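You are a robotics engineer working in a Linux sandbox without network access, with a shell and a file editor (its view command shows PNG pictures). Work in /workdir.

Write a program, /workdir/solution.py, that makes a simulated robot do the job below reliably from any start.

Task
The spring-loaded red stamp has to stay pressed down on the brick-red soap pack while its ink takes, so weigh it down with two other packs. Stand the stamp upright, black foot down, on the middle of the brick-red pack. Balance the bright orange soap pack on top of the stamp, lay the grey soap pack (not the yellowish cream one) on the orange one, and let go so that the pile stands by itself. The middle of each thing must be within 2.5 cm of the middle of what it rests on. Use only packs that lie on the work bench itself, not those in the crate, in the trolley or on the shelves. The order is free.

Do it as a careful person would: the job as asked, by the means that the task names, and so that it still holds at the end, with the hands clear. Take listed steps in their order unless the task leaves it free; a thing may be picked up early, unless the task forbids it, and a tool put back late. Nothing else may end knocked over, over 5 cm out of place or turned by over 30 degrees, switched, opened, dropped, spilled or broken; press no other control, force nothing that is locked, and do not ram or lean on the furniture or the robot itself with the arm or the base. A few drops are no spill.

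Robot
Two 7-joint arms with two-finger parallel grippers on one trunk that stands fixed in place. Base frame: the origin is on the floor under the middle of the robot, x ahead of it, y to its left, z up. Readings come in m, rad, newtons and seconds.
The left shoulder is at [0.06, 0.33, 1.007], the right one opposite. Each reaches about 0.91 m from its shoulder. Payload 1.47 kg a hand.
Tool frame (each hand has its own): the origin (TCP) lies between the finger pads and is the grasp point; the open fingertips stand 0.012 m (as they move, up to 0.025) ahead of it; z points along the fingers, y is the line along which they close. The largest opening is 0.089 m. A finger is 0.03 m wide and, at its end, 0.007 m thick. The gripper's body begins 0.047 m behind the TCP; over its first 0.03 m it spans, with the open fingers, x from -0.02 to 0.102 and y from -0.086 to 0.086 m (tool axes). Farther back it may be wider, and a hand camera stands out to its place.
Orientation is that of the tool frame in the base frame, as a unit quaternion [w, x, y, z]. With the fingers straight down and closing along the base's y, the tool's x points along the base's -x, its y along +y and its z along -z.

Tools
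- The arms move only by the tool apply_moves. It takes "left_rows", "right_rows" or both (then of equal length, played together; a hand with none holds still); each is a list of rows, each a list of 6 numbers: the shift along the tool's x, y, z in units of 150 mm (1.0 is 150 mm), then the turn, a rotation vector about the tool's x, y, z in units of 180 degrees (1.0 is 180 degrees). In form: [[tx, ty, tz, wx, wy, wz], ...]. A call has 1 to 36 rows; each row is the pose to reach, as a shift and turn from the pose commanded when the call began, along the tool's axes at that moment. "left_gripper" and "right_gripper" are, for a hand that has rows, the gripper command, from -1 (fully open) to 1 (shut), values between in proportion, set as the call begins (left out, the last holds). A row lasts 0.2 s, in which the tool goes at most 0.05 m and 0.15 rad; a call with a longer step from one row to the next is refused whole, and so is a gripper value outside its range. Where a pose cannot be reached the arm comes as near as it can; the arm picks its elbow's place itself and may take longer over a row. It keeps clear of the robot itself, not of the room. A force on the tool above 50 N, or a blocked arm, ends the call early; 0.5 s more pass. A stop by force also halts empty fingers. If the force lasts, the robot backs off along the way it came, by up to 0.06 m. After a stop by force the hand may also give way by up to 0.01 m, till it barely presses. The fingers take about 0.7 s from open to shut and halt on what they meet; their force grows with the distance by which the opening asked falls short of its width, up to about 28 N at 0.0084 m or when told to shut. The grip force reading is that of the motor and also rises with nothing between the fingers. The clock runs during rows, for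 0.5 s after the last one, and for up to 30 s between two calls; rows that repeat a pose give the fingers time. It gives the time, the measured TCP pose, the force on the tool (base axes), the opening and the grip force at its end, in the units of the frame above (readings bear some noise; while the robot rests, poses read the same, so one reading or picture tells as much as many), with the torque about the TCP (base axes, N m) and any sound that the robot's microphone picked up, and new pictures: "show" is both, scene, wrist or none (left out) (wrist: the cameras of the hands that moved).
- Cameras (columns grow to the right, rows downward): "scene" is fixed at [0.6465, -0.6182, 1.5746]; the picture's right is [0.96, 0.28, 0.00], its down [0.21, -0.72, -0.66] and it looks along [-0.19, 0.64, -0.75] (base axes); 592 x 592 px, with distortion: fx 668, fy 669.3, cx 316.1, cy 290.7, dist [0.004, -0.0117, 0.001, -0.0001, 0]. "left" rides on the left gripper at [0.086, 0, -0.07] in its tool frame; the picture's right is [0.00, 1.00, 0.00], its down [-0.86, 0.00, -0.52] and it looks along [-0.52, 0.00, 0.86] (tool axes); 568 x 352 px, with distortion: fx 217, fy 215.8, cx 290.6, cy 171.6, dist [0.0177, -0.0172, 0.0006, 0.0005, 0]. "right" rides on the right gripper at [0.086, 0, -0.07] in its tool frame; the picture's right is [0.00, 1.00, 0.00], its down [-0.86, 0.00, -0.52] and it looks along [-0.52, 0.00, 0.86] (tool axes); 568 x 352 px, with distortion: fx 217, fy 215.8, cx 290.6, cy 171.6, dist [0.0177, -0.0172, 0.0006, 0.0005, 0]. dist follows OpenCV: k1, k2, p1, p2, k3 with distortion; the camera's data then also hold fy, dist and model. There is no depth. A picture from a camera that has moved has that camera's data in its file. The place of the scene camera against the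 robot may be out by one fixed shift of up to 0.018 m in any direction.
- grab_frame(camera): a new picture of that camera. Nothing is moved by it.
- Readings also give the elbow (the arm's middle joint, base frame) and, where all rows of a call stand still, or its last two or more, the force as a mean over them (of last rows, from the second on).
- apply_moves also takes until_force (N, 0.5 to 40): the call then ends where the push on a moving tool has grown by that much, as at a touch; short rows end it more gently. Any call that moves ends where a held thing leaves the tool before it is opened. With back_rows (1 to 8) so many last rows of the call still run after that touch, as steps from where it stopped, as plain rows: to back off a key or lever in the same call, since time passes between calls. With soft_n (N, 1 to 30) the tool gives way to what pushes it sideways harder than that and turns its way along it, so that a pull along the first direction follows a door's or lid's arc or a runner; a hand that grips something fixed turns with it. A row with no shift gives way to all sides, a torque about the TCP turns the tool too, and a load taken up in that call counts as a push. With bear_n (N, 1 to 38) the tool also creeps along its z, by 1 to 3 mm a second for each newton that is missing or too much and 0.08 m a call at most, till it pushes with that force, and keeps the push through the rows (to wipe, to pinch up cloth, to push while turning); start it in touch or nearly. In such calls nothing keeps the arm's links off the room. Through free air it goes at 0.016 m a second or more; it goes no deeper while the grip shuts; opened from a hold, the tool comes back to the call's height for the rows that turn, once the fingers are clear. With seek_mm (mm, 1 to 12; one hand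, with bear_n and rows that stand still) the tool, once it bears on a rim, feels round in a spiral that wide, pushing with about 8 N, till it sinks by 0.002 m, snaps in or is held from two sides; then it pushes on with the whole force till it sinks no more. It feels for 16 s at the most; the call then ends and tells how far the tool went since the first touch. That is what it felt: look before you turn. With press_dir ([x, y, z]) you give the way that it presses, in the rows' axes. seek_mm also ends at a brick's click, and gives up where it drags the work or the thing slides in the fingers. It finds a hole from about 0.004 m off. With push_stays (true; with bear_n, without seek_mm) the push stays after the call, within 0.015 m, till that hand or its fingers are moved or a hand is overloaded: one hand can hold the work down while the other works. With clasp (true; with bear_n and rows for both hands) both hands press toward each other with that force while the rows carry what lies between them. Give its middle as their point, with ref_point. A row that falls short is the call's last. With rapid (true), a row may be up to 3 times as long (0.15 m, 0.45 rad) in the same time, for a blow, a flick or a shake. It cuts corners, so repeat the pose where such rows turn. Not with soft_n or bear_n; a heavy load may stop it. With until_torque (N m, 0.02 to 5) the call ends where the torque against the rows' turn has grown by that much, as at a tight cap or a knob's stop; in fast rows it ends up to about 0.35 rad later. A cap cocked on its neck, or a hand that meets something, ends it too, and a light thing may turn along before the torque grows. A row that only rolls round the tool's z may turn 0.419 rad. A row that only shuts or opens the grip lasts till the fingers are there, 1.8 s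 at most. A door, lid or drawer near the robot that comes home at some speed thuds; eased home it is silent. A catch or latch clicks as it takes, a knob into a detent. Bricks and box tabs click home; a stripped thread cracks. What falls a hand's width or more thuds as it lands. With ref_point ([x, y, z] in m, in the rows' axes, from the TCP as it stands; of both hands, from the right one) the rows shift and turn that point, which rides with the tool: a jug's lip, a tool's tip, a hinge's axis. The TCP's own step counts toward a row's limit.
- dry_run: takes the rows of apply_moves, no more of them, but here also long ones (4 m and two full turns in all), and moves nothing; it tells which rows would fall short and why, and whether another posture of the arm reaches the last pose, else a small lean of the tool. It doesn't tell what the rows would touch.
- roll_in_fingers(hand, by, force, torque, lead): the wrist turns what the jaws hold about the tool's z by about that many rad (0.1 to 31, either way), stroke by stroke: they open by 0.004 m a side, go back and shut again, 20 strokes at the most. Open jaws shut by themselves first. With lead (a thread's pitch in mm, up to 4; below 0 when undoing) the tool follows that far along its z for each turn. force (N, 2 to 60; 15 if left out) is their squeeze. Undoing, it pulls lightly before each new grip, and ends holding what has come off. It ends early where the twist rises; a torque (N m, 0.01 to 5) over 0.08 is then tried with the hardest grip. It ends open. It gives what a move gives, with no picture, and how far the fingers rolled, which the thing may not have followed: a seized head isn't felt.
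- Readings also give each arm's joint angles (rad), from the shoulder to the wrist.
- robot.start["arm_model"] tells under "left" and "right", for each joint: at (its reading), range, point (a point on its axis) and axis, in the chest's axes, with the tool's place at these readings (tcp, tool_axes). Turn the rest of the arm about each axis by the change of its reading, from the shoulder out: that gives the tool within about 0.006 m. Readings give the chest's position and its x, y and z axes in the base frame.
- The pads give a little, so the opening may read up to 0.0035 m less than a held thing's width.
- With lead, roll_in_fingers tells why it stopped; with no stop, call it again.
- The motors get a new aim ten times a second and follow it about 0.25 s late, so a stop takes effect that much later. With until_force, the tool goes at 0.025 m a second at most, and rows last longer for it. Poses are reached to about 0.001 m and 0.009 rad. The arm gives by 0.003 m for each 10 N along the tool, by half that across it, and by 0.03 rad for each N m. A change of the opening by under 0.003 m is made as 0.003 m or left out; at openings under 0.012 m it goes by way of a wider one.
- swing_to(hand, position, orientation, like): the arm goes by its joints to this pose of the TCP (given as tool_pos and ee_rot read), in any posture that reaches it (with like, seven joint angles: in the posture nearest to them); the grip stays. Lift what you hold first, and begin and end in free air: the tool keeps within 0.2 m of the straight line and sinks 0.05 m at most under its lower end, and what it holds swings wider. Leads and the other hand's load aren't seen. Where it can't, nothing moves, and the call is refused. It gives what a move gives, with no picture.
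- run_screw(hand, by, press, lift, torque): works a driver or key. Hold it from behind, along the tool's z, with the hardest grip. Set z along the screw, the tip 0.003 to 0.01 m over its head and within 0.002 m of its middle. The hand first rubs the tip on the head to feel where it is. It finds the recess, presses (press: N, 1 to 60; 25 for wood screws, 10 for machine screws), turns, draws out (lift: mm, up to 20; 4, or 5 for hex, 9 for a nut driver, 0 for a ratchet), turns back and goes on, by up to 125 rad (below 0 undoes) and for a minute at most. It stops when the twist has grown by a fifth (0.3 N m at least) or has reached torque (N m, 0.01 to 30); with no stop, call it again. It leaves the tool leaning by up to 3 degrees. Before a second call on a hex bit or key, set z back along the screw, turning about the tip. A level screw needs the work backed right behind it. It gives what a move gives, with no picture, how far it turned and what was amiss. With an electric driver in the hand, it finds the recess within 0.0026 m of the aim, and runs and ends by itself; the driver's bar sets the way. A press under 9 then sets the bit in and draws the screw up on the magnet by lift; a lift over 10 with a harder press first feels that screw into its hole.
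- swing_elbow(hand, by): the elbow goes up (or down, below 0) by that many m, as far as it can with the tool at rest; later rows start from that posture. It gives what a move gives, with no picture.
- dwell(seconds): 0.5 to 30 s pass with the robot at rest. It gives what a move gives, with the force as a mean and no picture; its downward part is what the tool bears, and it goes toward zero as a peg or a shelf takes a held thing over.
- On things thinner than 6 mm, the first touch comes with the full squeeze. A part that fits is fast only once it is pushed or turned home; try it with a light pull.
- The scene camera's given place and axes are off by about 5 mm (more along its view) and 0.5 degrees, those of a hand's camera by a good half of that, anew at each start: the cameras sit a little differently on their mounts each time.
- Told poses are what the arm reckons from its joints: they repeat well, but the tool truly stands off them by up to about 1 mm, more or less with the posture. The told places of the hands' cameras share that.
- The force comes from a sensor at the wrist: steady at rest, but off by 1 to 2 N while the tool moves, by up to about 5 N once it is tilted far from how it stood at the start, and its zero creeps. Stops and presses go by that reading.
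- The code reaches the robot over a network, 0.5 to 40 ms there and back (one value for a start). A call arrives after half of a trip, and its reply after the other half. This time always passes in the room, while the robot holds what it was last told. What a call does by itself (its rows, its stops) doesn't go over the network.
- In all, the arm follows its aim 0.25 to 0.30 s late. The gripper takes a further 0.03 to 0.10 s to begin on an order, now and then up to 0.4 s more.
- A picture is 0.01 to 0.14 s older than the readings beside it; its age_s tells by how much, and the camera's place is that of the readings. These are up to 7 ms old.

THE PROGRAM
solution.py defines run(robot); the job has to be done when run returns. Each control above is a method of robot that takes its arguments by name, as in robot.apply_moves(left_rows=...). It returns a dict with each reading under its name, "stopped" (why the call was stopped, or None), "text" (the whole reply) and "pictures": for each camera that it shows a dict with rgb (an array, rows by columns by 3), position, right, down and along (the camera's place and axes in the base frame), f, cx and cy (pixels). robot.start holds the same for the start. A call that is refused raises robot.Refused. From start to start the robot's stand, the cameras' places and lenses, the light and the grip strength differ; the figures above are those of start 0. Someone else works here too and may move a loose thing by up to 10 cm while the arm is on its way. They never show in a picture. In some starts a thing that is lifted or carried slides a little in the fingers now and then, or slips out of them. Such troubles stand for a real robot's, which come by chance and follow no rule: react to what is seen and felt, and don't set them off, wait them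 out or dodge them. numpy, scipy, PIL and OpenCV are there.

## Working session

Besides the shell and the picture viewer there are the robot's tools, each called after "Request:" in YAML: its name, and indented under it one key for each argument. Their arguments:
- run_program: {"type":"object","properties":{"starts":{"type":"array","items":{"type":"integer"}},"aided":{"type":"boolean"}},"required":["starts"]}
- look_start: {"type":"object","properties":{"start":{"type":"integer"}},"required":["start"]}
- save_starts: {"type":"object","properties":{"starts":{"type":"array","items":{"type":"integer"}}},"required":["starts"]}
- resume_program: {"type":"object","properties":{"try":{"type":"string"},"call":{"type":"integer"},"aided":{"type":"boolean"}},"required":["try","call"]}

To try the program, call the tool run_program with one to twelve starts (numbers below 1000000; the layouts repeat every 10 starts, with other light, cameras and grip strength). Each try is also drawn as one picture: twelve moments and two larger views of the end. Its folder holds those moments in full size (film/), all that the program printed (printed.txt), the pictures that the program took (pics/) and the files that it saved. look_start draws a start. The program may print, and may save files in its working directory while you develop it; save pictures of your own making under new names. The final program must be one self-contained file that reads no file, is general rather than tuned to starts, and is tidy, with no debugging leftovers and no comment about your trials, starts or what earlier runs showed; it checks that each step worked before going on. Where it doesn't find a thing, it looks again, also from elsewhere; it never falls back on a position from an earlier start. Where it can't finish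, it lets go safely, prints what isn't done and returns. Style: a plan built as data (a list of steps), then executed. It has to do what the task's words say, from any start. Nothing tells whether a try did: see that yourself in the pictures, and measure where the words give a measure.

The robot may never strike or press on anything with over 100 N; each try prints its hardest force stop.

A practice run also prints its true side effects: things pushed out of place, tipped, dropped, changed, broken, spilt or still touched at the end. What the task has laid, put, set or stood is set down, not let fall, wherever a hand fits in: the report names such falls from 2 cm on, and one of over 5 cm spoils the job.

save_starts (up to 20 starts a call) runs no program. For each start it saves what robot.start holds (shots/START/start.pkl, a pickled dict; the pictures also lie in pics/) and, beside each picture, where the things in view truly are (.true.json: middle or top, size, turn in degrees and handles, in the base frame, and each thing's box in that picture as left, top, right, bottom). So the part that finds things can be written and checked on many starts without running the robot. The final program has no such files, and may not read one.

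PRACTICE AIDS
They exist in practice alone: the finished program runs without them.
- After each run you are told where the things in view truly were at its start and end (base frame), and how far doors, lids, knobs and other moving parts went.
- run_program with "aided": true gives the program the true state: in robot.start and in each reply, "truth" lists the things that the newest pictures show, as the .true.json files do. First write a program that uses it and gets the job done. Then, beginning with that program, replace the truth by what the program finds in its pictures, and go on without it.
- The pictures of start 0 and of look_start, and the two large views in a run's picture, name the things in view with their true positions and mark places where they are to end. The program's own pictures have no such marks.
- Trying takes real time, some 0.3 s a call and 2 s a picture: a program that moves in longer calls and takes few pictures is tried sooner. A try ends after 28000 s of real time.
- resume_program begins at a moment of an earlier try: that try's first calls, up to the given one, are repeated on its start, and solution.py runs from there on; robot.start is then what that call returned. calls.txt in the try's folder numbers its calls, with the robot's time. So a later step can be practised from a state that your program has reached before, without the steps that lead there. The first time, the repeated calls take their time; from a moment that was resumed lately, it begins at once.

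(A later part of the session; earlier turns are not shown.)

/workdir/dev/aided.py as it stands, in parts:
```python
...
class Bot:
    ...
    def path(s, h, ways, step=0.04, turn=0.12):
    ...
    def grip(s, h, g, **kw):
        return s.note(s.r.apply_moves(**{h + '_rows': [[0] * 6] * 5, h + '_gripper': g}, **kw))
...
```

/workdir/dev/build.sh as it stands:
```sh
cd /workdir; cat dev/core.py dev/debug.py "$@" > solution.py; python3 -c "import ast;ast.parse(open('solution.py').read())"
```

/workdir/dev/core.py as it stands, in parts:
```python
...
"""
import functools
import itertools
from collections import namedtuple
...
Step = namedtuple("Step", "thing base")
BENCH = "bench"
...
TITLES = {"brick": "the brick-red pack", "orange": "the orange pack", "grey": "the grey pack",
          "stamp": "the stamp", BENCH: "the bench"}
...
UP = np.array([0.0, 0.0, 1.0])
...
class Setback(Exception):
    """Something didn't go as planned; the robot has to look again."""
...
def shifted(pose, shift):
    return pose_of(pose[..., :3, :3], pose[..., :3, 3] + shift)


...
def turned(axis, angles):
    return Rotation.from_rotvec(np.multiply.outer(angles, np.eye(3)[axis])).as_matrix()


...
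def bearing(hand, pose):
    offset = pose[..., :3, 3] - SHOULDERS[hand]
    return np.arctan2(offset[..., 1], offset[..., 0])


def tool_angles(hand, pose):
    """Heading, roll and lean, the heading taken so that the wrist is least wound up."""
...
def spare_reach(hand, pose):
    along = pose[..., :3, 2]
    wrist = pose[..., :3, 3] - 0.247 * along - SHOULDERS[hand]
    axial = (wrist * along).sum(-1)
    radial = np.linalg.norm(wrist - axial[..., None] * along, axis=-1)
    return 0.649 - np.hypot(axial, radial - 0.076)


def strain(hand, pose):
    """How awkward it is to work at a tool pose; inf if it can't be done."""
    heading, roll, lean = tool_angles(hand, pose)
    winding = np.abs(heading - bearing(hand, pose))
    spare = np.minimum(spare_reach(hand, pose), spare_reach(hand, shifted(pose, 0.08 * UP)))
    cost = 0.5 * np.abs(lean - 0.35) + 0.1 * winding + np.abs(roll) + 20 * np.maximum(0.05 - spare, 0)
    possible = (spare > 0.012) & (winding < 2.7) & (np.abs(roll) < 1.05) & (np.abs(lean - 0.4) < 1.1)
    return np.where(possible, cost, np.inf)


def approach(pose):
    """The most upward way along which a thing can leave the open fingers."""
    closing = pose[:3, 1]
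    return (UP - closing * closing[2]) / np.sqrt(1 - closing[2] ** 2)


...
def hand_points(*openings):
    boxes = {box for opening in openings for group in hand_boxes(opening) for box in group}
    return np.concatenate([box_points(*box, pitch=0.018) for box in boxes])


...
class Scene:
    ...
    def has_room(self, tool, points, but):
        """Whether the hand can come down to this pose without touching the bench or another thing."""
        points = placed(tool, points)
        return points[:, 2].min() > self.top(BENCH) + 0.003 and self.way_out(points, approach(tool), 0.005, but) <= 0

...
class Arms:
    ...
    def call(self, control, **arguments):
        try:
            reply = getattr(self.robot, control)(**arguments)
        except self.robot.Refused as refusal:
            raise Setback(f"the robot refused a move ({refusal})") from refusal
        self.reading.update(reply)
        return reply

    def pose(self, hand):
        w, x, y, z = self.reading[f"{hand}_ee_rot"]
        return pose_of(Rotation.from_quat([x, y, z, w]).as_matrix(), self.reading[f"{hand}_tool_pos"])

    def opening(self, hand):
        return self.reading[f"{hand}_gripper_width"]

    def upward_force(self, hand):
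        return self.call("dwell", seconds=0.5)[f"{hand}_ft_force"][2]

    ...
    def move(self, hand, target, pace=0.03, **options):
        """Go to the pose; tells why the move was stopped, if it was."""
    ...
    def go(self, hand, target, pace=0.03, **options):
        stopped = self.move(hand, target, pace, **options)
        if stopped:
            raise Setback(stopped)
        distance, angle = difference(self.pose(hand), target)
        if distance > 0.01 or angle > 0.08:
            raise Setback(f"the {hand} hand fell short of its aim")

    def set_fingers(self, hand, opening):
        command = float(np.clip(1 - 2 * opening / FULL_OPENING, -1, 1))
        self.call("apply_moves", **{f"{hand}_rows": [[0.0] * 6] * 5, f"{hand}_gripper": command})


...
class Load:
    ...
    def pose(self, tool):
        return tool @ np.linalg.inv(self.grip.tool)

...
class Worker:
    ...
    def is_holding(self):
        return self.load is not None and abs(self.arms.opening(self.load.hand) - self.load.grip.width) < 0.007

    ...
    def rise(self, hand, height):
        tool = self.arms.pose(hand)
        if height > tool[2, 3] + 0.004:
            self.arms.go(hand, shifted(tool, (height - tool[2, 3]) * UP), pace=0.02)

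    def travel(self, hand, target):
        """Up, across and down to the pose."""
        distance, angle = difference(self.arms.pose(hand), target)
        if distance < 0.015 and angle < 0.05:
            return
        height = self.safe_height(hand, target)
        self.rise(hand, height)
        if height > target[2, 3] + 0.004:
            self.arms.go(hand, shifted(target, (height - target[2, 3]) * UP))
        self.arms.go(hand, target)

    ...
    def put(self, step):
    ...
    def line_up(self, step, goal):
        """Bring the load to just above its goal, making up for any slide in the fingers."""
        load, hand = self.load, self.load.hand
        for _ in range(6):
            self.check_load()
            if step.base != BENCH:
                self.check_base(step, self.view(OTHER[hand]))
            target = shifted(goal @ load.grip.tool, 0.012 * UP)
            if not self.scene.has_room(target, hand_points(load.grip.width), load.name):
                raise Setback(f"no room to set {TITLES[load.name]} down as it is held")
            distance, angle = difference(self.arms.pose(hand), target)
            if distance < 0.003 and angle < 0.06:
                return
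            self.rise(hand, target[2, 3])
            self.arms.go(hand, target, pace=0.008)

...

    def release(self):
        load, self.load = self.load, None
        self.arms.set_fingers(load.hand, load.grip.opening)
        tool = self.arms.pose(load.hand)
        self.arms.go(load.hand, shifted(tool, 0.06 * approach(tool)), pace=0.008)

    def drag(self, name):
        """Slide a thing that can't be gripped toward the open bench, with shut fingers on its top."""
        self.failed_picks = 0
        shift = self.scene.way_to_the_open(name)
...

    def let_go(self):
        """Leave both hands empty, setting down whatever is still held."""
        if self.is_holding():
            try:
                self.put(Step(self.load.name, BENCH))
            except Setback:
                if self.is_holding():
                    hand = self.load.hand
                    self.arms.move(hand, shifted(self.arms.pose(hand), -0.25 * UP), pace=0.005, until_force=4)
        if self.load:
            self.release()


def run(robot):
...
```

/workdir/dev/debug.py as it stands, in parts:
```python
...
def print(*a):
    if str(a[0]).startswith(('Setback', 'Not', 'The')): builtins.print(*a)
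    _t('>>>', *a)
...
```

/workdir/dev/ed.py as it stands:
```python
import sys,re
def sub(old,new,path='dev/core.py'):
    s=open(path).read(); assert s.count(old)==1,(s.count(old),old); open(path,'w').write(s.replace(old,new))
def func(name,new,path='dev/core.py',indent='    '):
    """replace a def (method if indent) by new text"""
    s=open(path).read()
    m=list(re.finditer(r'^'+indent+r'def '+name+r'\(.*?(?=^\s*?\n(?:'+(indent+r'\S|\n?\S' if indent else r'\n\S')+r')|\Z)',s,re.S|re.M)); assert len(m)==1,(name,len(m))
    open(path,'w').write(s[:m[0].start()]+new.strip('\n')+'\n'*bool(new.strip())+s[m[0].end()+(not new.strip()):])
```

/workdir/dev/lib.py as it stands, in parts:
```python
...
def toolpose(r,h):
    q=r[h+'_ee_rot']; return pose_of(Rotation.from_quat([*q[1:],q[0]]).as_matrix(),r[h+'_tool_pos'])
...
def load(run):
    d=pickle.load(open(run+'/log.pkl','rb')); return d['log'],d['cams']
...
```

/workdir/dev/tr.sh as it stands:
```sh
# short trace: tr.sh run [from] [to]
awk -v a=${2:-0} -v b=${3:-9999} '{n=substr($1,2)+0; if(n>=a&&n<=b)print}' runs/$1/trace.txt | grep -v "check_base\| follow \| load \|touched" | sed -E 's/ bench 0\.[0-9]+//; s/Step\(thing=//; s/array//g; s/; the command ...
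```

```bash
cd /workdir; wc -l dev/core.py solution.py; grep -n "^MAX_SETBACKS" dev/core.py solution.py; cp dev/core.py dev/core_v7.py; sed -n 27,31p runs/035_start45/calls.txt | cut -c1-120; for r in 036_start14 036_start8; do echo $r; bash dev/tr.sh $r | grep -v "Setting\|survey 2\|dry \|>>> Setback: stopped" | cut -c1-190; done
```

```text
  1153 dev/core.py
  1222 solution.py
  2375 total
dev/core.py:41:MAX_SETBACKS = 25
solution.py:41:MAX_SETBACKS = 12
27 43.3 s apply_moves
28 45.7 s apply_moves
29 47.7 s apply_moves
30 49.8 s apply_moves
31 53.2 s apply_moves
036_start14
[8 18s] choose 0.1s 'stamp', base='brick') ('left', ([-89.1, -0. , 20.6]), ([37. , 57. , 16.2]))
[10 21s] track inspect/follow brick 5.1 0
[50 74s] choose 0.1s 'orange', base='stamp') ('right', ([ 1.8, -0. , 20.6]), ([76. , 88.8, 24.3]))
[55 80s] track pick/inspect/follow orange 4.5 2
[69 97s] stopped pick/rise stopped in row 4 (right hand): the held thing left the tool
[81 120s] survey 4 3.7s brick ok | orange ok | grey ok | stamp ok strays []
[83 126s] choose 0.0s 'orange', base='stamp') ('right', ([ 1.7, -0. , 20.6]), ([76. , 88.8, 24.3]))
[103 150s] stopped put/travel/rise stopped in row 6 (right hand): the held thing left the tool
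[115 172s] survey 4 3.0s brick ok | orange ok | grey ok | stamp ok strays []
[117 177s] choose 0.0s 'orange', base='stamp') ('right', ([-0.7, 0. , 20.6]), ([76. , 88.8, 24.3]))
[137 203s] stopped put/travel/rise stopped in row 8 (right hand): the held thing left the tool
[149 225s] survey 4 2.9s brick ok | orange ok | grey ok | stamp ok strays []
[151 230s] choose 0.0s 'orange', base='stamp') ('right', ([ 5.4, -0. , 20.6]), ([76. , 88.8, 24.3]))
[171 254s] stopped put/travel/rise stopped in row 6 (right hand): the held thing left the tool
[183 276s] survey 4 3.9s brick ok | orange ok | grey ok | stamp ok strays []
[185 282s] choose 0.0s 'orange', base='stamp') ('right', ([-1.4, -0. , 20.6]), ([76. , 88.8, 24.3]))
[205 306s] stopped put/travel/rise stopped in row 6 (right hand): the held thing left the tool
[217 330s] survey 4 4.2s brick ok | orange ok | grey ok | stamp ok strays []
[219 336s] choose 0.0s 'orange', base='stamp') ('right', ([-1.4, -0. , 20.6]), ([76. , 88.8, 24.3]))
[268 394s] choose 0.0s 'grey', base='orange') ('left', ([-3. , -0. , 20.6]), ([72. , 88.8, 25.6]))
[270 397s] track inspect/follow orange 4.6 0
[298 432s] TRUE stamp [0.571, 0.0, 0.942] -> [0.571, 0.0, 0.938] -179.0 0
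[298 432s] TRUE orange [0.571, 0.0, 1.002] -> [0.571, 0.0, 0.998] 91.0 0
[309 446s] >>> The pile stands.
[309 446s] END {'stamp': ([0.571, 0.0, 0.938], 0), 'brick': ([0.57, 0.0, 0.878], 0), 'orange': ([0.571, 0.0, 0.998], 0), 'grey': ([0.57, 0.001, 1.055], 0)}
036_start8
[8 18s] choose 0.1s 'stamp', base='brick') ('right', ([91.1, -0. , 20.6]), ([37. , 57. , 16.2]))
[27 44s] stopped put/travel/rise stopped in row 1 (right hand): the held thing left the tool
[41 71s] survey 4 3.9s brick ok | orange ok | grey ok | stamp ok strays []
[43 77s] choose 0.1s 'stamp', base='brick') ('right', ([89.9, -0. , 20.6]), ([37. , 57. , 16.2]))
[59 101s] stopped pick/rise stopped in row 2 (right hand): the held thing left the tool
[60 103s] TRUE stamp [0.539, 0.12, 0.896] -> [0.469, 0.124, 0.868] 88.0 90
[72 127s] survey 4 4.6s brick ok | orange ok | grey ok | stamp d[ 1.2 -1.5 1.7] yaw 1 tilt 90/90 strays ['stamp']
[74 134s] choose 0.4s 'stamp', base='bench') ('right', ([179.3, -0. , -13.8]), ([63. , 83. , 8.5]))
[101 177s] goal [600. 120. 889.7] up [0. 0. 1.]
[108 186s] TRUE stamp [0.601, 0.121, 0.895] -> [0.605, 0.123, 0.894] -60.0 0
[121 211s] survey 4 3.9s brick ok | orange ok | grey ok | stamp ok strays []
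[123 217s] choose 0.1s 'stamp', base='brick') ('left', ([-61.6, -0. , 20.6]), ([37. , 57. , 16.2]))
[164 269s] choose 0.0s 'orange', base='stamp') ('right', ([ 2.3, -0. , 20.6]), ([76. , 88.8, 24.3]))
[215 329s] choose 0.0s 'grey', base='orange') ('left', ([-1.6, -0. , 27.5]), ([72. , 88.8, 25.6]))
[223 340s] TRUE grey [0.59, 0.25, 0.879] -> [0.567, 0.193, 0.879] 90.0 0
[225 340s] TRUE grey [0.566, 0.193, 0.879] -> [0.558, 0.172, 0.879] 91.0 0
[225 340s] track pick/follow grey 59.7 1
[225 340s] >>> Setback: the grey pack has moved.
[236 360s] survey 4 4.3s brick ok | orange ok | grey ok | stamp ok strays []
[238 367s] choose 0.1s 'grey', base='orange') ('right', ([ 1. , -0. , 20.6]), ([72. , 88.8, 25.6]))
[258 392s] stopped put/travel/rise stopped in row 5 (right hand): the held thing left the tool
[270 416s] survey 4 4.3s brick ok | orange ok | grey ok | stamp ok strays []
[272 423s] choose 0.1s 'grey', base='orange') ('right', ([ 1.8, 0. , 20.6]), ([72. , 88.8, 25.6]))
[300 458s] TRUE stamp [0.57, -0.049, 0.942] -> [0.57, -0.049, 0.938] 1.0 0
[300 458s] TRUE orange [0.571, -0.048, 1.002] -> [0.571, -0.048, 0.998] 92.0 0
[311 473s] >>> The pile stands.
[311 473s] END {'stamp': ([0.57, -0.049, 0.938], 0), 'brick': ([0.57, -0.05, 0.878], 0), 'orange': ([0.571, -0.048, 0.998], 0), 'grey': ([0.57, -0.047, 1.055], 0)}
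```

Request:
resume_program:
  try: "035_start45"
  call: 35
  aided: true

```text
start 45: the program ran to its end; ended at 687 s after 421 calls; force stops 0; side effects: none; picture: runs/037_start45/film.png
truly, at the start (base frame, m): self-inking stamp middle [0.55, 0.12, 0.894], turned 90.0 degrees; turmeric soap pack middle [0.57, -0.05, 0.878], turned 90.0 degrees; sticky herbal soap pack middle [0.57, -0.25, 0.878], turned 90.0 degrees; dusty rose soap pack middle [0.59, 0.25, 0.879], turned 90.0 degrees; stamp's sprung foot middle [0.55, 0.12, 0.869], slid to -0.0 (shut 0.0, open 0.012)
truly, at the end (base frame, m): self-inking stamp middle [0.57, -0.05, 0.938], turned -1.0 degrees; turmeric soap pack middle [0.57, -0.05, 0.878], turned 90.0 degrees; sticky herbal soap pack middle [0.569, -0.05, 0.998], turned 90.0 degrees; dusty rose soap pack middle [0.567, -0.05, 1.055], turned 90.0 degrees; stamp's sprung foot middle [0.57, -0.05, 0.925], slid to 0.012 (shut 0.0, open 0.012)
truly, parts that move: stamp's sprung foot slides from 0 (shut) to 12 (open) mm: -0 at the start, -0 to 12 on the way, 12 at the end; scan key slides from 0 (shut) to 2 (open) mm: -0 at the start, -0 to -0 on the way, -0 at the end
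Setback: stopped in row 20 (left hand): the held thing left the tool; the commanded pose is now the measured one.
Setback: the left hand fell short of its aim.
Setback: the stamp has moved.
Setback: stopped in row 17 (left hand): the held thing left the tool; the commanded pose is now the measured one.
Setback: no room to set the stamp down as it is held.
Setback: stopped in row 2 (right hand): the held thing left the tool; the commanded pose is now the measured one.
Setback: stopped in row 7 (left hand): the held thing left the tool; the commanded pose is now the measured one.
Setback: stopped in row 2 (left hand): the held thing left the tool; the commanded pose is now the measured one.
The pile stands.
```

```bash
cd /workdir; bash dev/tr.sh 037_start45 0 330 | grep -v "Setting\|survey 2\|>>> Setback: stopped" | sed 's/brick ok | orange ok | grey ok | //' | cut -c1-200; echo; awk '{n=substr($1,2)+0; if(n>=54&&n<=61)print}' runs/036_start8/trace.txt | sed -E 's/ +/ /g' | cut -c1-170
```

```text
[10 72s] survey 4 2.7s stamp d[1.4 1.8 0.1] yaw 2 tilt 180/180 strays ['stamp']
[12 78s] choose 0.3s 'stamp', base='bench') ('left', ([58.9, 0. , 68.8]), ([32. , 52. , 16.2]))
[30 104s] stopped put/travel stopped in row 20 (left hand): the held thing left the tool
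[31 106s] TRUE stamp [0.551, 0.338, 0.884] -> [0.53, 0.342, 0.868] -133.0 90
[32 107s] >>> Setback: the left hand fell short of its aim.
[44 131s] survey 4 2.9s stamp d[ 1.2 -0.8 0.1] yaw -0 tilt 90/90 strays ['stamp']
[46 136s] choose 0.2s 'stamp', base='bench') ('left', ([-43.4, -0. , 0. ]), ([63. , 83. , 8.5]))
[70 164s] goal [600. 400. 868.1] up [-0. 1. 0.]
[90 198s] survey 4 3.1s stamp d[ 2.6 -0.6 0.1] yaw -2 tilt 90/90 strays ['stamp']
[92 203s] choose 0.1s 'stamp', base='bench') ('left', ([ 13.1, -0. , -13.8]), ([63. , 83. , 8.5]))
[97 212s] TRUE stamp [0.605, 0.401, 0.868] -> [0.601, 0.451, 0.868] -63.0 90
[99 212s] track pick/follow stamp 46.7 11
[99 212s] >>> Setback: the stamp has moved.
[111 236s] survey 4 4.4s stamp d[ 2.4 -0.6 0.1] yaw -1 tilt 90/90 strays ['stamp']
[113 242s] choose 0.1s 'stamp', base='bench') ('left', ([ 25.7, 0. , -13.8]), ([63. , 83. , 8.5]))
[131 267s] stopped put/travel stopped in row 17 (left hand): the held thing left the tool
[144 292s] survey 4 3.3s stamp d[ 2. -2.3 0.1] yaw -2 tilt 90/90 strays ['stamp']
[146 298s] choose 0.1s 'stamp', base='bench') ('left', ([-31.4, -0. , -13.8]), ([63. , 83. , 8.5]))
[169 327s] >>> Setback: no room to set the stamp down as it is held.
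[175 334s] stopped let_go stopped in row 11 (left hand): the force on the tool changed by as much as was asked
[189 361s] survey 4 4.9s brick ok | orange ok | grey d[4.1 0.9 1.5] yaw -1 tilt 1/0 | stamp ok strays []
[191 368s] choose 0.1s 'stamp', base='brick') ('left', ([-31.3, -0. , 20.6]), ([37. , 57. , 16.4]))
[231 421s] choose 0.1s 'orange', base='stamp') ('right', ([ 0.5, 0. , 20.6]), ([76. , 88.8, 24.3]))
[248 442s] stopped pick/rise stopped in row 2 (right hand): the held thing left the tool
[249 445s] TRUE orange [0.573, -0.236, 0.878] -> [0.575, -0.215, 0.878] 91.0 0
[260 466s] survey 4 4.4s stamp ok strays []
[262 472s] choose 0.1s 'orange', base='stamp') ('right', ([ 0.9, -0. , 20.6]), ([76. , 88.8, 24.3]))
[315 533s] choose 0.0s 'grey', base='orange') ('left', ([-2.7, 0. , 20.6]), ([72. , 88.8, 25.7]))

[57 97s] load pick 0.2s slide [-2.2 0. 2.2] -0 stamp d[ 0.5 0.3 -0.8] yaw -0 tilt 0/0 w 0.036
[59 101s] stopped pick/rise stopped in row 2 (right hand): the held thing left the tool; the commanded pose is now the measured one
[59 101s] >>> Setback: stopped in row 2 (right hand): the held thing left the tool; the commanded pose is now the measured one.
[60 103s] TRUE stamp [0.539, 0.12, 0.896] -> [0.469, 0.124, 0.868] 88.0 90
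```

```bash
cd /workdir; cat > /tmp/e.py <<'EOF'
import sys; sys.path.insert(0,'dev')
from ed import *
func('release','''
    def release(self):
        """Open the fingers and draw them back; empty ones stay shut, so as not to push what has fallen."""
        load, self.load = self.load, None
        if not self.arms.is_empty(load.hand):
            self.arms.set_fingers(load.hand, load.grip.opening)
        tool = self.arms.pose(load.hand)
        self.arms.go(load.hand, shifted(tool, 0.06 * approach(tool)), pace=0.008)
''')
func('let_go','''
    def let_go(self):
        """Leave both hands empty, setting down whatever is still held: on a free spot, or else straight below."""
        if self.is_holding():
            with contextlib.suppress(Setback):
                self.put(Step(self.load.name, BENCH))
        if self.load:
            hand = self.load.hand
            self.arms.call("dwell", seconds=0.5)
            if not self.arms.is_empty(hand):
                self.arms.move(hand, shifted(self.arms.pose(hand), -0.25 * UP), pace=0.005, until_force=4)
            self.release()
''')
sub('''    def upward_force(self, hand):''','''    def is_empty(self, hand):
        """Whether the fingers have shut further than the thinnest thing would let them."""
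        return self.opening(hand) < 0.02

    def upward_force(self, hand):''')
sub('import functools\n','import contextlib\nimport functools\n')
EOF
python3 /tmp/e.py; sed -n '/def let_go/,$p' dev/core.py; awk 'length>120{print FILENAME": "FNR": "length}' dev/core.py; bash dev/build.sh
```

```text
    def let_go(self):
        """Leave both hands empty, setting down whatever is still held: on a free spot, or else straight below."""
        if self.is_holding():
            with contextlib.suppress(Setback):
                self.put(Step(self.load.name, BENCH))
        if self.load:
            hand = self.load.hand
            self.arms.call("dwell", seconds=0.5)
            if not self.arms.is_empty(hand):
                self.arms.move(hand, shifted(self.arms.pose(hand), -0.25 * UP), pace=0.005, until_force=4)
            self.release()


def run(robot):
    worker = Worker(robot)
    scene, searches = worker.scene, 0
    while True:
        try:
            worker.let_go()
            worker.survey(thorough=worker.setbacks > 0)
            searches = searches + 1 if scene.missing() else 0
            if worker.setbacks >= MAX_SETBACKS or searches >= MAX_SEARCHES:
                break
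            for step in build_plan(scene):
                worker.execute(step)
            if not scene.unfinished():
                break
            raise Setback("the pile is out of true")
        except Setback as setback:
            print(f"Setback: {setback}.")
            worker.setbacks += 1
            scene.either_way_up = worker.setbacks >= MAX_SETBACKS // 2
            if worker.setbacks > MAX_SETBACKS + 2:
                break
    for step in scene.unfinished():
        print(f"Not done: {TITLES[step.thing]} is not on {TITLES[step.base]}.")
    if not scene.unfinished():
        print("The pile stands.")
```

Request:
run_program:
  starts: [8,14,73,45,60,17]
  aided: true

```text
start 8: the program ran to its end; ended at 325 s after 230 calls; force stops 0; side effects: none; picture: runs/038_start8/film.png
truly, at the start (base frame, m): self-inking stamp middle [0.55, 0.12, 0.894], turned 90.0 degrees; turmeric soap pack middle [0.57, -0.05, 0.878], turned 90.0 degrees; sticky herbal soap pack middle [0.57, -0.25, 0.878], turned 90.0 degrees; dusty rose soap pack middle [0.59, 0.25, 0.879], turned 90.0 degrees; stamp's sprung foot middle [0.55, 0.12, 0.869], slid to -0.0 (shut 0.0, open 0.012)
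truly, at the end (base frame, m): self-inking stamp middle [0.571, -0.049, 0.938], turned 0.0 degrees; turmeric soap pack middle [0.57, -0.05, 0.878], turned 90.0 degrees; sticky herbal soap pack middle [0.571, -0.049, 0.998], turned 90.0 degrees; dusty rose soap pack middle [0.571, -0.048, 1.055], turned 75.0 degrees; stamp's sprung foot middle [0.571, -0.049, 0.925], slid to 0.012 (shut 0.0, open 0.012)
truly, parts that move: stamp's sprung foot slides from 0 (shut) to 12 (open) mm: -0 at the start, -0 to 12 on the way, 12 at the end; spray bottle trigger turns from 0 (shut) to 20 (open) degrees: -0 at the start, -0 to -0 on the way, -0 at the end
Setback: the grey pack has moved.
Setback: stopped in row 5 (left hand): the held thing left the tool; the commanded pose is now the measured one.
Setback: stopped in row 6 (left hand): the held thing left the tool; the commanded pose is now the measured one.
The pile stands.

start 14: the program ran to its end; ended at 270 s after 201 calls; force stops 0; side effects: none; picture: runs/038_start14/film.png
truly, at the start (base frame, m): self-inking stamp middle [0.55, 0.17, 0.894], turned 90.0 degrees; turmeric soap pack middle [0.57, 0.0, 0.878], turned 90.0 degrees; sticky herbal soap pack middle [0.57, -0.2, 0.878], turned 90.0 degrees; dusty rose soap pack middle [0.59, 0.3, 0.879], turned 90.0 degrees; stamp's sprung foot middle [0.55, 0.17, 0.869], slid to -0.0 (shut 0.0, open 0.012)
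truly, at the end (base frame, m): self-inking stamp middle [0.571, 0.0, 0.938], turned -179.0 degrees; turmeric soap pack middle [0.57, 0.0, 0.878], turned 90.0 degrees; sticky herbal soap pack middle [0.571, 0.0, 0.998], turned 92.0 degrees; dusty rose soap pack middle [0.57, 0.001, 1.055], turned 92.0 degrees; stamp's sprung foot middle [0.571, 0.0, 0.925], slid to 0.012 (shut 0.0, open 0.012)
truly, parts that move: stamp's sprung foot slides from 0 (shut) to 12 (open) mm: -0 at the start, -0 to 12 on the way, 12 at the end; scan key slides from 0 (shut) to 2 (open) mm: -0 at the start, -0 to -0 on the way, -0 at the end; top pedestal drawer slides from 0 (shut) to 455 (open) mm: 0 at the start, 0 to 0 on the way, 0 at the end
Setback: stopped in row 4 (right hand): the held thing left the tool; the commanded pose is now the measured one.
Setback: the orange pack has moved.
The pile stands.

start 73: the program ran to its end; ended at 240 s after 173 calls; force stops 0; side effects: none; picture: runs/038_start73/film.png
truly, at the start (base frame, m): self-inking stamp middle [0.6, 0.07, 0.894], turned 90.0 degrees; turmeric soap pack middle [0.62, -0.1, 0.878], turned 90.0 degrees; sticky herbal soap pack middle [0.62, -0.3, 0.878], turned 90.0 degrees; dusty rose soap pack middle [0.64, 0.2, 0.879], turned 90.0 degrees; stamp's sprung foot middle [0.6, 0.07, 0.869], slid to -0.0 (shut 0.0, open 0.012)
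truly, at the end (base frame, m): self-inking stamp middle [0.619, -0.098, 0.938], turned 0.0 degrees; turmeric soap pack middle [0.62, -0.1, 0.878], turned 90.0 degrees; sticky herbal soap pack middle [0.619, -0.097, 0.998], turned 91.0 degrees; dusty rose soap pack middle [0.616, -0.098, 1.055], turned 76.0 degrees; stamp's sprung foot middle [0.619, -0.098, 0.925], slid to 0.012 (shut 0.0, open 0.012)
truly, parts that move: stamp's sprung foot slides from 0 (shut) to 12 (open) mm: -0 at the start, -0 to 12 on the way, 12 at the end
Setback: stopped in row 7 (left hand): the held thing left the tool; the commanded pose is now the measured one.
The pile stands.

start 45: the program ran to its end; ended at 308 s after 221 calls; force stops 0; side effects: none; picture: runs/038_start45/film.png
truly, at the start (base frame, m): self-inking stamp middle [0.55, 0.12, 0.894], turned 90.0 degrees; turmeric soap pack middle [0.57, -0.05, 0.878], turned 90.0 degrees; sticky herbal soap pack middle [0.57, -0.25, 0.878], turned 90.0 degrees; dusty rose soap pack middle [0.59, 0.25, 0.879], turned 90.0 degrees; stamp's sprung foot middle [0.55, 0.12, 0.869], slid to -0.0 (shut 0.0, open 0.012)
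truly, at the end (base frame, m): self-inking stamp middle [0.571, -0.05, 0.938], turned 0.0 degrees; turmeric soap pack middle [0.57, -0.05, 0.878], turned 90.0 degrees; sticky herbal soap pack middle [0.57, -0.051, 0.998], turned 91.0 degrees; dusty rose soap pack middle [0.568, -0.051, 1.055], turned 91.0 degrees; stamp's sprung foot middle [0.571, -0.05, 0.925], slid to 0.012 (shut 0.0, open 0.012)
truly, parts that move: stamp's sprung foot slides from 0 (shut) to 12 (open) mm: -0 at the start, -0 to 12 on the way, 12 at the end; scan key slides from 0 (shut) to 2 (open) mm: -0 at the start, -0 to -0 on the way, -0 at the end
Setback: stopped in row 4 (right hand): the held thing left the tool; the commanded pose is now the measured one.
Setback: stopped in row 9 (left hand): the held thing left the tool; the commanded pose is now the measured one.
The pile stands.

start 60: the program ran to its end; ended at 209 s after 160 calls; force stops 0; side effects: none; picture: runs/038_start60/film.png
truly, at the start (base frame, m): self-inking stamp middle [0.6, 0.07, 0.894], turned 90.0 degrees; turmeric soap pack middle [0.62, -0.1, 0.878], turned 90.0 degrees; sticky herbal soap pack middle [0.62, -0.3, 0.878], turned 90.0 degrees; dusty rose soap pack middle [0.64, 0.2, 0.879], turned 90.0 degrees; stamp's sprung foot middle [0.6, 0.07, 0.869], slid to -0.0 (shut 0.0, open 0.012)
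truly, at the end (base frame, m): self-inking stamp middle [0.625, -0.101, 0.938], turned 0.0 degrees; turmeric soap pack middle [0.62, -0.1, 0.878], turned 90.0 degrees; sticky herbal soap pack middle [0.624, -0.101, 0.998], turned 91.0 degrees; dusty rose soap pack middle [0.621, -0.1, 1.055], turned 76.0 degrees; stamp's sprung foot middle [0.625, -0.101, 0.925], slid to 0.012 (shut 0.0, open 0.012)
truly, parts that move: stamp's sprung foot slides from 0 (shut) to 12 (open) mm: -0 at the start, -0 to 12 on the way, 12 at the end; scan key slides from 0 (shut) to 2 (open) mm: -0 at the start, -0 to -0 on the way, -0 at the end
Setback: the right hand fell short of its aim.
Setback: the right hand fell short of its aim.
Setback: the right hand fell short of its aim.
Setback: the right hand fell short of its aim.
Setback: the right hand fell short of its aim.
Setback: the right hand fell short of its aim.
Setback: the right hand fell short of its aim.
Setback: the right hand fell short of its aim.
Setback: the right hand fell short of its aim.
Setback: the right hand fell short of its aim.
Setback: the right hand fell short of its aim.
Setback: the right hand fell short of its aim.
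The pile stands.

start 17: the program ran to its end; ended at 187 s after 142 calls; force stops 0; side effects: none; picture: runs/038_start17/film.png
truly, at the start (base frame, m): self-inking stamp middle [0.55, 0.17, 0.894], turned 90.0 degrees; turmeric soap pack middle [0.57, 0.0, 0.878], turned 90.0 degrees; sticky herbal soap pack middle [0.57, -0.2, 0.878], turned 90.0 degrees; dusty rose soap pack middle [0.59, 0.3, 0.879], turned 90.0 degrees; stamp's sprung foot middle [0.55, 0.17, 0.869], slid to -0.0 (shut 0.0, open 0.012)
truly, at the end (base frame, m): self-inking stamp middle [0.569, 0.001, 0.938], turned 0.0 degrees; turmeric soap pack middle [0.57, 0.0, 0.878], turned 90.0 degrees; sticky herbal soap pack middle [0.569, 0.001, 0.998], turned 91.0 degrees; dusty rose soap pack middle [0.566, 0.001, 1.055], turned 91.0 degrees; stamp's sprung foot middle [0.569, 0.001, 0.925], slid to 0.012 (shut 0.0, open 0.012)
truly, parts that move: stamp's sprung foot slides from 0 (shut) to 12 (open) mm: -0 at the start, -0 to 12 on the way, 12 at the end
The pile stands.
```

```bash
cd /workdir; cp dev/core.py dev/core_v8.py; bash dev/tr.sh 038_start60 | grep -v "Setting" | cut -c1-200 | head -60; cat > /tmp/t.py <<'EOF'
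import sys; sys.path.insert(0,'dev')
from lib import *
np.set_printoptions(precision=2)
log,cams=load('runs/038_start60')
for e in log[:22]:
    r=e['read']; print(e['n'],e['tag'],np.array(r['right_tool_pos']),np.degrees(tool_angles('right',toolpose(r,'right'))).round(),np.array(r['right_joint angles']))
d=pickle.load(open('shots/60/start.pkl','rb')); m=d['arm_model']['right']; print([j['range'] for j in (m['joints'] if 'joints' in m else m)] if not isinstance(m,dict) or 'joints' in m else m.keys())
EOF
python3 /tmp/t.py
```

```text
[6 14s] survey 2 1.7s brick ok | orange ok | grey ok | stamp ok strays []
[8 18s] choose 0.1s 'stamp', base='brick') ('right', ([90. , -0. , 20.6]), ([37. , 57. , 16.2]))
[42 61s] TRUE stamp [0.617, -0.101, 0.953] -> [0.625, -0.101, 0.95] 0.0 0
[43 62s] >>> Setback: the right hand fell short of its aim.
[44 63s] >>> Setback: the right hand fell short of its aim.
[45 64s] >>> Setback: the right hand fell short of its aim.
[46 65s] >>> Setback: the right hand fell short of its aim.
[47 66s] >>> Setback: the right hand fell short of its aim.
[48 66s] >>> Setback: the right hand fell short of its aim.
[49 67s] >>> Setback: the right hand fell short of its aim.
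[50 68s] >>> Setback: the right hand fell short of its aim.
[51 69s] >>> Setback: the right hand fell short of its aim.
[52 70s] >>> Setback: the right hand fell short of its aim.
[53 70s] >>> Setback: the right hand fell short of its aim.
[54 71s] >>> Setback: the right hand fell short of its aim.
[60 80s] survey 2 1.6s brick ok | orange ok | grey ok | stamp ok strays []
[66 93s] survey 4 3.3s brick ok | orange ok | grey ok | stamp ok strays []
[68 98s] choose 0.0s 'orange', base='stamp') ('right', ([ 0.5, -0. , 13.8]), ([76. , 88.8, 24.3]))
[117 154s] survey 2 1.5s brick ok | orange ok | grey ok | stamp ok strays []
[119 158s] choose 0.0s 'grey', base='orange') ('left', ([-2.2, 0. , 27.5]), ([72. , 88.8, 25.6]))
[124 165s] track pick/inspect/follow grey 4.6 4
[149 195s] TRUE stamp [0.625, -0.101, 0.942] -> [0.625, -0.101, 0.938] 0.0 0
[149 195s] TRUE orange [0.624, -0.101, 1.002] -> [0.624, -0.101, 0.998] 91.0 0
[160 208s] survey 2 1.5s brick ok | orange d[ 4.2 7.9 -10.4] yaw -11 tilt 0/0 | grey d[9.8 3.5 0.5] yaw 1 tilt 0/0 | stamp ok strays []
[160 208s] >>> The pile stands.
[160 208s] END {'stamp': ([0.625, -0.101, 0.938], 0), 'brick': ([0.62, -0.1, 0.878], 0), 'orange': ([0.624, -0.101, 0.998], 0), 'grey': ([0.621, -0.1, 1.055], 0)}
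5 survey [ 0.42 -0.29  1.15] [43.  0. 60.] [ 0.33 -1.01 -0.41  2.65  0.52  0.71 -1.07]
6 survey [ 0.42 -0.29  1.15] [43.  0. 60.] [ 0.33 -1.01 -0.41  2.65  0.52  0.71 -1.07]
10 inspect/follow [ 0.57 -0.1   1.02] [ 0.  0. 31.] [-0.59 -0.06  1.06  2.1  -0.34  0.6   0.71]
12 pick/inspect/follow [0.55 0.07 1.04] [-0. -0. 31.] [-0.01  0.42  1.    1.61 -0.9   1.09  1.25]
16 pick/follow [0.6  0.07 0.96] [90.  0. 21.] [-0.21  1.02  1.33  1.32 -0.78  1.2  -0.59]
17 pick/follow [0.6  0.07 0.96] [90.  0. 21.] [-0.21  1.02  1.33  1.32 -0.78  1.2  -0.59]
22 pick/check_load [0.6  0.07 0.91] [90.  0. 21.] [-0.22  1.07  1.26  1.4  -0.81  1.09 -0.58]
26 put/check_load [0.6  0.07 1.  ] [90.  0. 21.] [-0.17  0.97  1.34  1.22 -0.72  1.29 -0.61]
30 put/line_up/check_load [ 0.63 -0.1   1.03] [0. 0. 2.] [-0.25  0.69  1.05  1.21 -0.6   1.53  0.69]
31 put/line_up [ 0.63 -0.1   1.03] [0. 0. 2.] [-0.25  0.69  1.05  1.21 -0.6   1.53  0.69]
33 put/line_up/check_load [ 0.64 -0.1   1.  ] [  0.  -0. -12.] [ 0.4   1.   -0.25  0.39  0.28  1.95  0.31]
34 put/line_up [ 0.64 -0.1   1.  ] [  0.  -0. -12.] [ 0.4   1.   -0.25  0.39  0.28  1.95  0.31]
36 put/line_up/check_load [ 0.64 -0.1   1.  ] [  0.  -0. -12.] [ 0.4   1.   -0.25  0.4   0.28  1.95  0.31]
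37 put/line_up [ 0.64 -0.1   1.  ] [  0.  -0. -12.] [ 0.4   1.   -0.25  0.4   0.28  1.95  0.31]
41 put/check_load [ 0.64 -0.1   1.  ] [  0.  -0. -12.] [ 0.42  0.92 -0.23  0.56  0.24  1.87  0.3 ]
59 survey [ 0.44 -0.39  1.15] [43. -0. 60.] [ 0.48 -0.99 -0.77  2.48  0.28  0.81 -1.12]
60 survey [ 0.44 -0.39  1.15] [43. -0. 60.] [ 0.48 -0.99 -0.77  2.48  0.28  0.81 -1.12]
62 survey [ 0.44 -0.39  1.15] [43. -0. 60.] [ 0.48 -0.99 -0.76  2.48  0.28  0.81 -1.12]
65 survey [ 0.57 -0.22  1.15] [-0.  0. 31.] [ 0.02 -0.23  0.21  1.98 -0.1   0.86  0.29]
70 inspect/follow [ 0.58 -0.1   1.1 ] [-0.  0. 32.] [-0.09 -0.09  0.57  1.94 -0.28  0.8   0.63]
73 pick/inspect/follow [ 0.57 -0.3   1.02] [ 0. -0. 31.] [-0.14 -0.23  0.21  2.33  0.02  0.49  0.05]
77 pick/follow [ 0.62 -0.3   0.94] [ 0.  0. 14.] [-0.14  0.17  0.21  1.99 -0.07  0.75  0.1 ]
dict_keys(['at', 'range', 'point', 'axis', 'slides', 'tcp', 'tool_axes'])
```

```bash
cd /workdir; cat > /tmp/e.py <<'EOF'
import sys; sys.path.insert(0,'dev')
from ed import *
sub('''def strain(hand, pose):''','''def within_reach(hand, pose):
    """The pose, drawn in toward the shoulder as far as it takes to reach it."""
    poses = shifted(pose, np.arange(0.0, 0.2, 0.005)[:, None] * -turned(2, bearing(hand, pose))[:, 0])
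    return poses[np.argmax(spare_reach(hand, poses) > 0.005)]


def strain(hand, pose):''')
sub('''            self.arms.go(hand, shifted(tool, (height - tool[2, 3]) * UP), pace=0.02)''',
    '''            self.arms.go(hand, within_reach(hand, shifted(tool, (height - tool[2, 3]) * UP)), pace=0.02)''')
sub('''            self.arms.go(hand, shifted(target, (height - target[2, 3]) * UP))''',
    '''            self.arms.go(hand, within_reach(hand, shifted(target, (height - target[2, 3]) * UP)))''')
sub('''        self.arms.go(load.hand, shifted(tool, 0.06 * approach(tool)), pace=0.008)''',
    '''        self.arms.go(load.hand, within_reach(load.hand, shifted(tool, 0.06 * approach(tool))), pace=0.008)''')
sub('''            if not self.scene.has_room(target, hand_points(load.grip.width), load.name):
                raise Setback(f"no room to set {TITLES[load.name]} down as it is held")
''','''            in_reach = np.isfinite(strain(hand, goal @ load.grip.tool))
            if not in_reach or not self.scene.has_room(target, hand_points(load.grip.width), load.name):
                raise Setback(f"no way to set {TITLES[load.name]} down as it is held")
''')
EOF
python3 /tmp/e.py; cat > /tmp/t.py <<'EOF'
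import sys; sys.path.insert(0,'dev')
from lib import *
np.set_printoptions(precision=3)
log,cams=load('runs/038_start60')
e=next(e for e in log if e['n']==41); t=toolpose(e['read'],'right')
print('strain',strain('right',t))
for h in (0,0.06,0.12): 
    p=shifted(t,h*UP); print(h,round(float(spare_reach('right',p)),3),(within_reach('right',p)-p)[:3,3])
# how near ordinary set-downs come to the new limit
out=[]
for r in sorted(glob.glob('runs/03[1568]_*')):
    log,cams=load(r)
    for e in log:
        if e['tag']=='put/check_load' and e['held']:
            h=next(iter(e['pictures'])); t=toolpose(e['read'],h)
            if any(x['n']<e['n'] and x['n']>e['n']-14 and 'line_up' in x['tag'] for x in log): out.append((round(float(min(spare_reach(h,t),spare_reach(h,shifted(t,0.08*UP)))),3),r[5:],e['held']))
print(len(out),sorted(out)[:8])
EOF
OMP_NUM_THREADS=1 timeout 550 python3 /tmp/t.py; bash dev/build.sh; sed -n 29,31p runs/038_start60/calls.txt | cut -c1-80
```

```text
strain inf
0 0.002 [-0.005 -0.002  0.   ]
0.06 -0.023 [-0.033 -0.013  0.   ]
0.12 -0.052 [-0.065 -0.026  0.   ]
64 [(-0.032, '038_start60', 'stamp'), (0.014, '035_start73', 'grey'), (0.017, '038_start60', 'grey'), (0.026, '031_start23', 'grey'), (0.026, '031_start29', 'grey'), (0.028, '038_start73', 'grey'), (0.029, '035_start46', 'grey'), (0.029, '035_start70', 'grey')]
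29 48.7 s apply_moves
30 48.8 s grab_frame
31 49.5 s grab_frame
```

Request:
resume_program:
  try: "038_start60"
  call: 43
  aided: true

```text
start 60: the program ran to its end; ended at 191 s after 101 calls; force stops 0; side effects: none; picture: runs/039_start60/film.png
truly, at the start (base frame, m): self-inking stamp middle [0.6, 0.07, 0.894], turned 90.0 degrees; turmeric soap pack middle [0.62, -0.1, 0.878], turned 90.0 degrees; sticky herbal soap pack middle [0.62, -0.3, 0.878], turned 90.0 degrees; dusty rose soap pack middle [0.64, 0.2, 0.879], turned 90.0 degrees; stamp's sprung foot middle [0.6, 0.07, 0.869], slid to -0.0 (shut 0.0, open 0.012)
truly, at the end (base frame, m): self-inking stamp middle [0.625, -0.101, 0.938], turned 0.0 degrees; turmeric soap pack middle [0.62, -0.1, 0.878], turned 90.0 degrees; sticky herbal soap pack middle [0.625, -0.101, 0.998], turned 91.0 degrees; dusty rose soap pack middle [0.622, -0.101, 1.055], turned 76.0 degrees; stamp's sprung foot middle [0.625, -0.101, 0.925], slid to 0.012 (shut 0.0, open 0.012)
truly, parts that move: stamp's sprung foot slides from 0 (shut) to 12 (open) mm: -0 at the start, -0 to 12 on the way, 12 at the end
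The pile stands.
```

```bash
cd /workdir; cat > /tmp/e.py <<'EOF'
import sys; sys.path.insert(0,'dev')
from ed import *
sub('''            in_reach = np.isfinite(strain(hand, goal @ load.grip.tool))
''','''            in_reach = spare_reach(hand, shifted(target, 0.04 * UP)) > 0
''')
EOF
python3 /tmp/e.py; cp dev/core.py dev/core_v9.py; cp dev/core.py solution.py
awk 'length>120{print "long: "FNR}' solution.py
grep -n "open(\|pickle\|truth\|import \|time\.\|start [0-9]\|trial\|debug" solution.py
python3 - <<'EOF'
import ast,re
s=open('/workdir/solution.py').read(); t=ast.parse(s)
names=[n.name for n in ast.walk(t) if isinstance(n,(ast.FunctionDef,ast.ClassDef))]+[x.id for n in t.body if isinstance(n,ast.Assign) for x in n.targets if isinstance(x,ast.Name)]
print('used once only:',[n for n in names if len(re.findall(r'\b'+n+r'\b',s))<2])
print('triple blank:', '\n\n\n\n' in s, 'lines', s.count('\n'))
EOF
grep -n '#' solution.py | grep -v -- '-----' | cut -c1-150; sed -n '/def line_up/,/def touch_down/p' solution.py
```

```text
9:import contextlib
10:import functools
11:import itertools
12:from collections import namedtuple
14:import cv2
15:import numpy as np
16:from scipy.ndimage import map_coordinates
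17:from scipy.spatial.transform import Rotation
619:    def way_to_the_open(self, name):
1079:        shift = self.scene.way_to_the_open(name)
used once only: ['run']
triple blank: False lines 1167
25:# A part is a box of one colour, `rise` above the thing's middle; the parts are listed from the top down.
27:# `sticker` is how much brighter than the wrapper the barcode sticker under a pack is.
39:CENTRED = 0.014          # largest measured offset of a thing from the middle of its base
40:CLEARANCE = 0.042        # kept under the hand and its load on the way
41:CLUTTER_HEIGHT = 0.06    # allowed for the other things on the bench
43:MAX_FAILED_PICKS = 6     # in a row, before the thing is slid to another spot
44:MAX_SEARCHES = 3         # for a thing that can't be found
52:CAMERA_TILT = 0.545      # between a hand camera's line of sight and the fingers
663:# `tool` is the tool pose in the thing's frame, `depth` how far the TCP lies below the thing's top.
860:    # Looking
960:    # Moving
997:    # Picking up and setting down
1095:    # Steps
    def line_up(self, step, goal):
        """Bring the load to just above its goal, making up for any slide in the fingers."""
        load, hand = self.load, self.load.hand
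        for _ in range(6):
            self.check_load()
            if step.base != BENCH:
                self.check_base(step, self.view(OTHER[hand]))
            target = shifted(goal @ load.grip.tool, 0.012 * UP)
            in_reach = spare_reach(hand, shifted(target, 0.04 * UP)) > 0
            if not in_reach or not self.scene.has_room(target, hand_points(load.grip.width), load.name):
                raise Setback(f"no way to set {TITLES[load.name]} down as it is held")
            distance, angle = difference(self.arms.pose(hand), target)
            if distance < 0.003 and angle < 0.06:
                return
            self.rise(hand, target[2, 3])
            self.arms.go(hand, target, pace=0.008)

    def touch_down(self):
```

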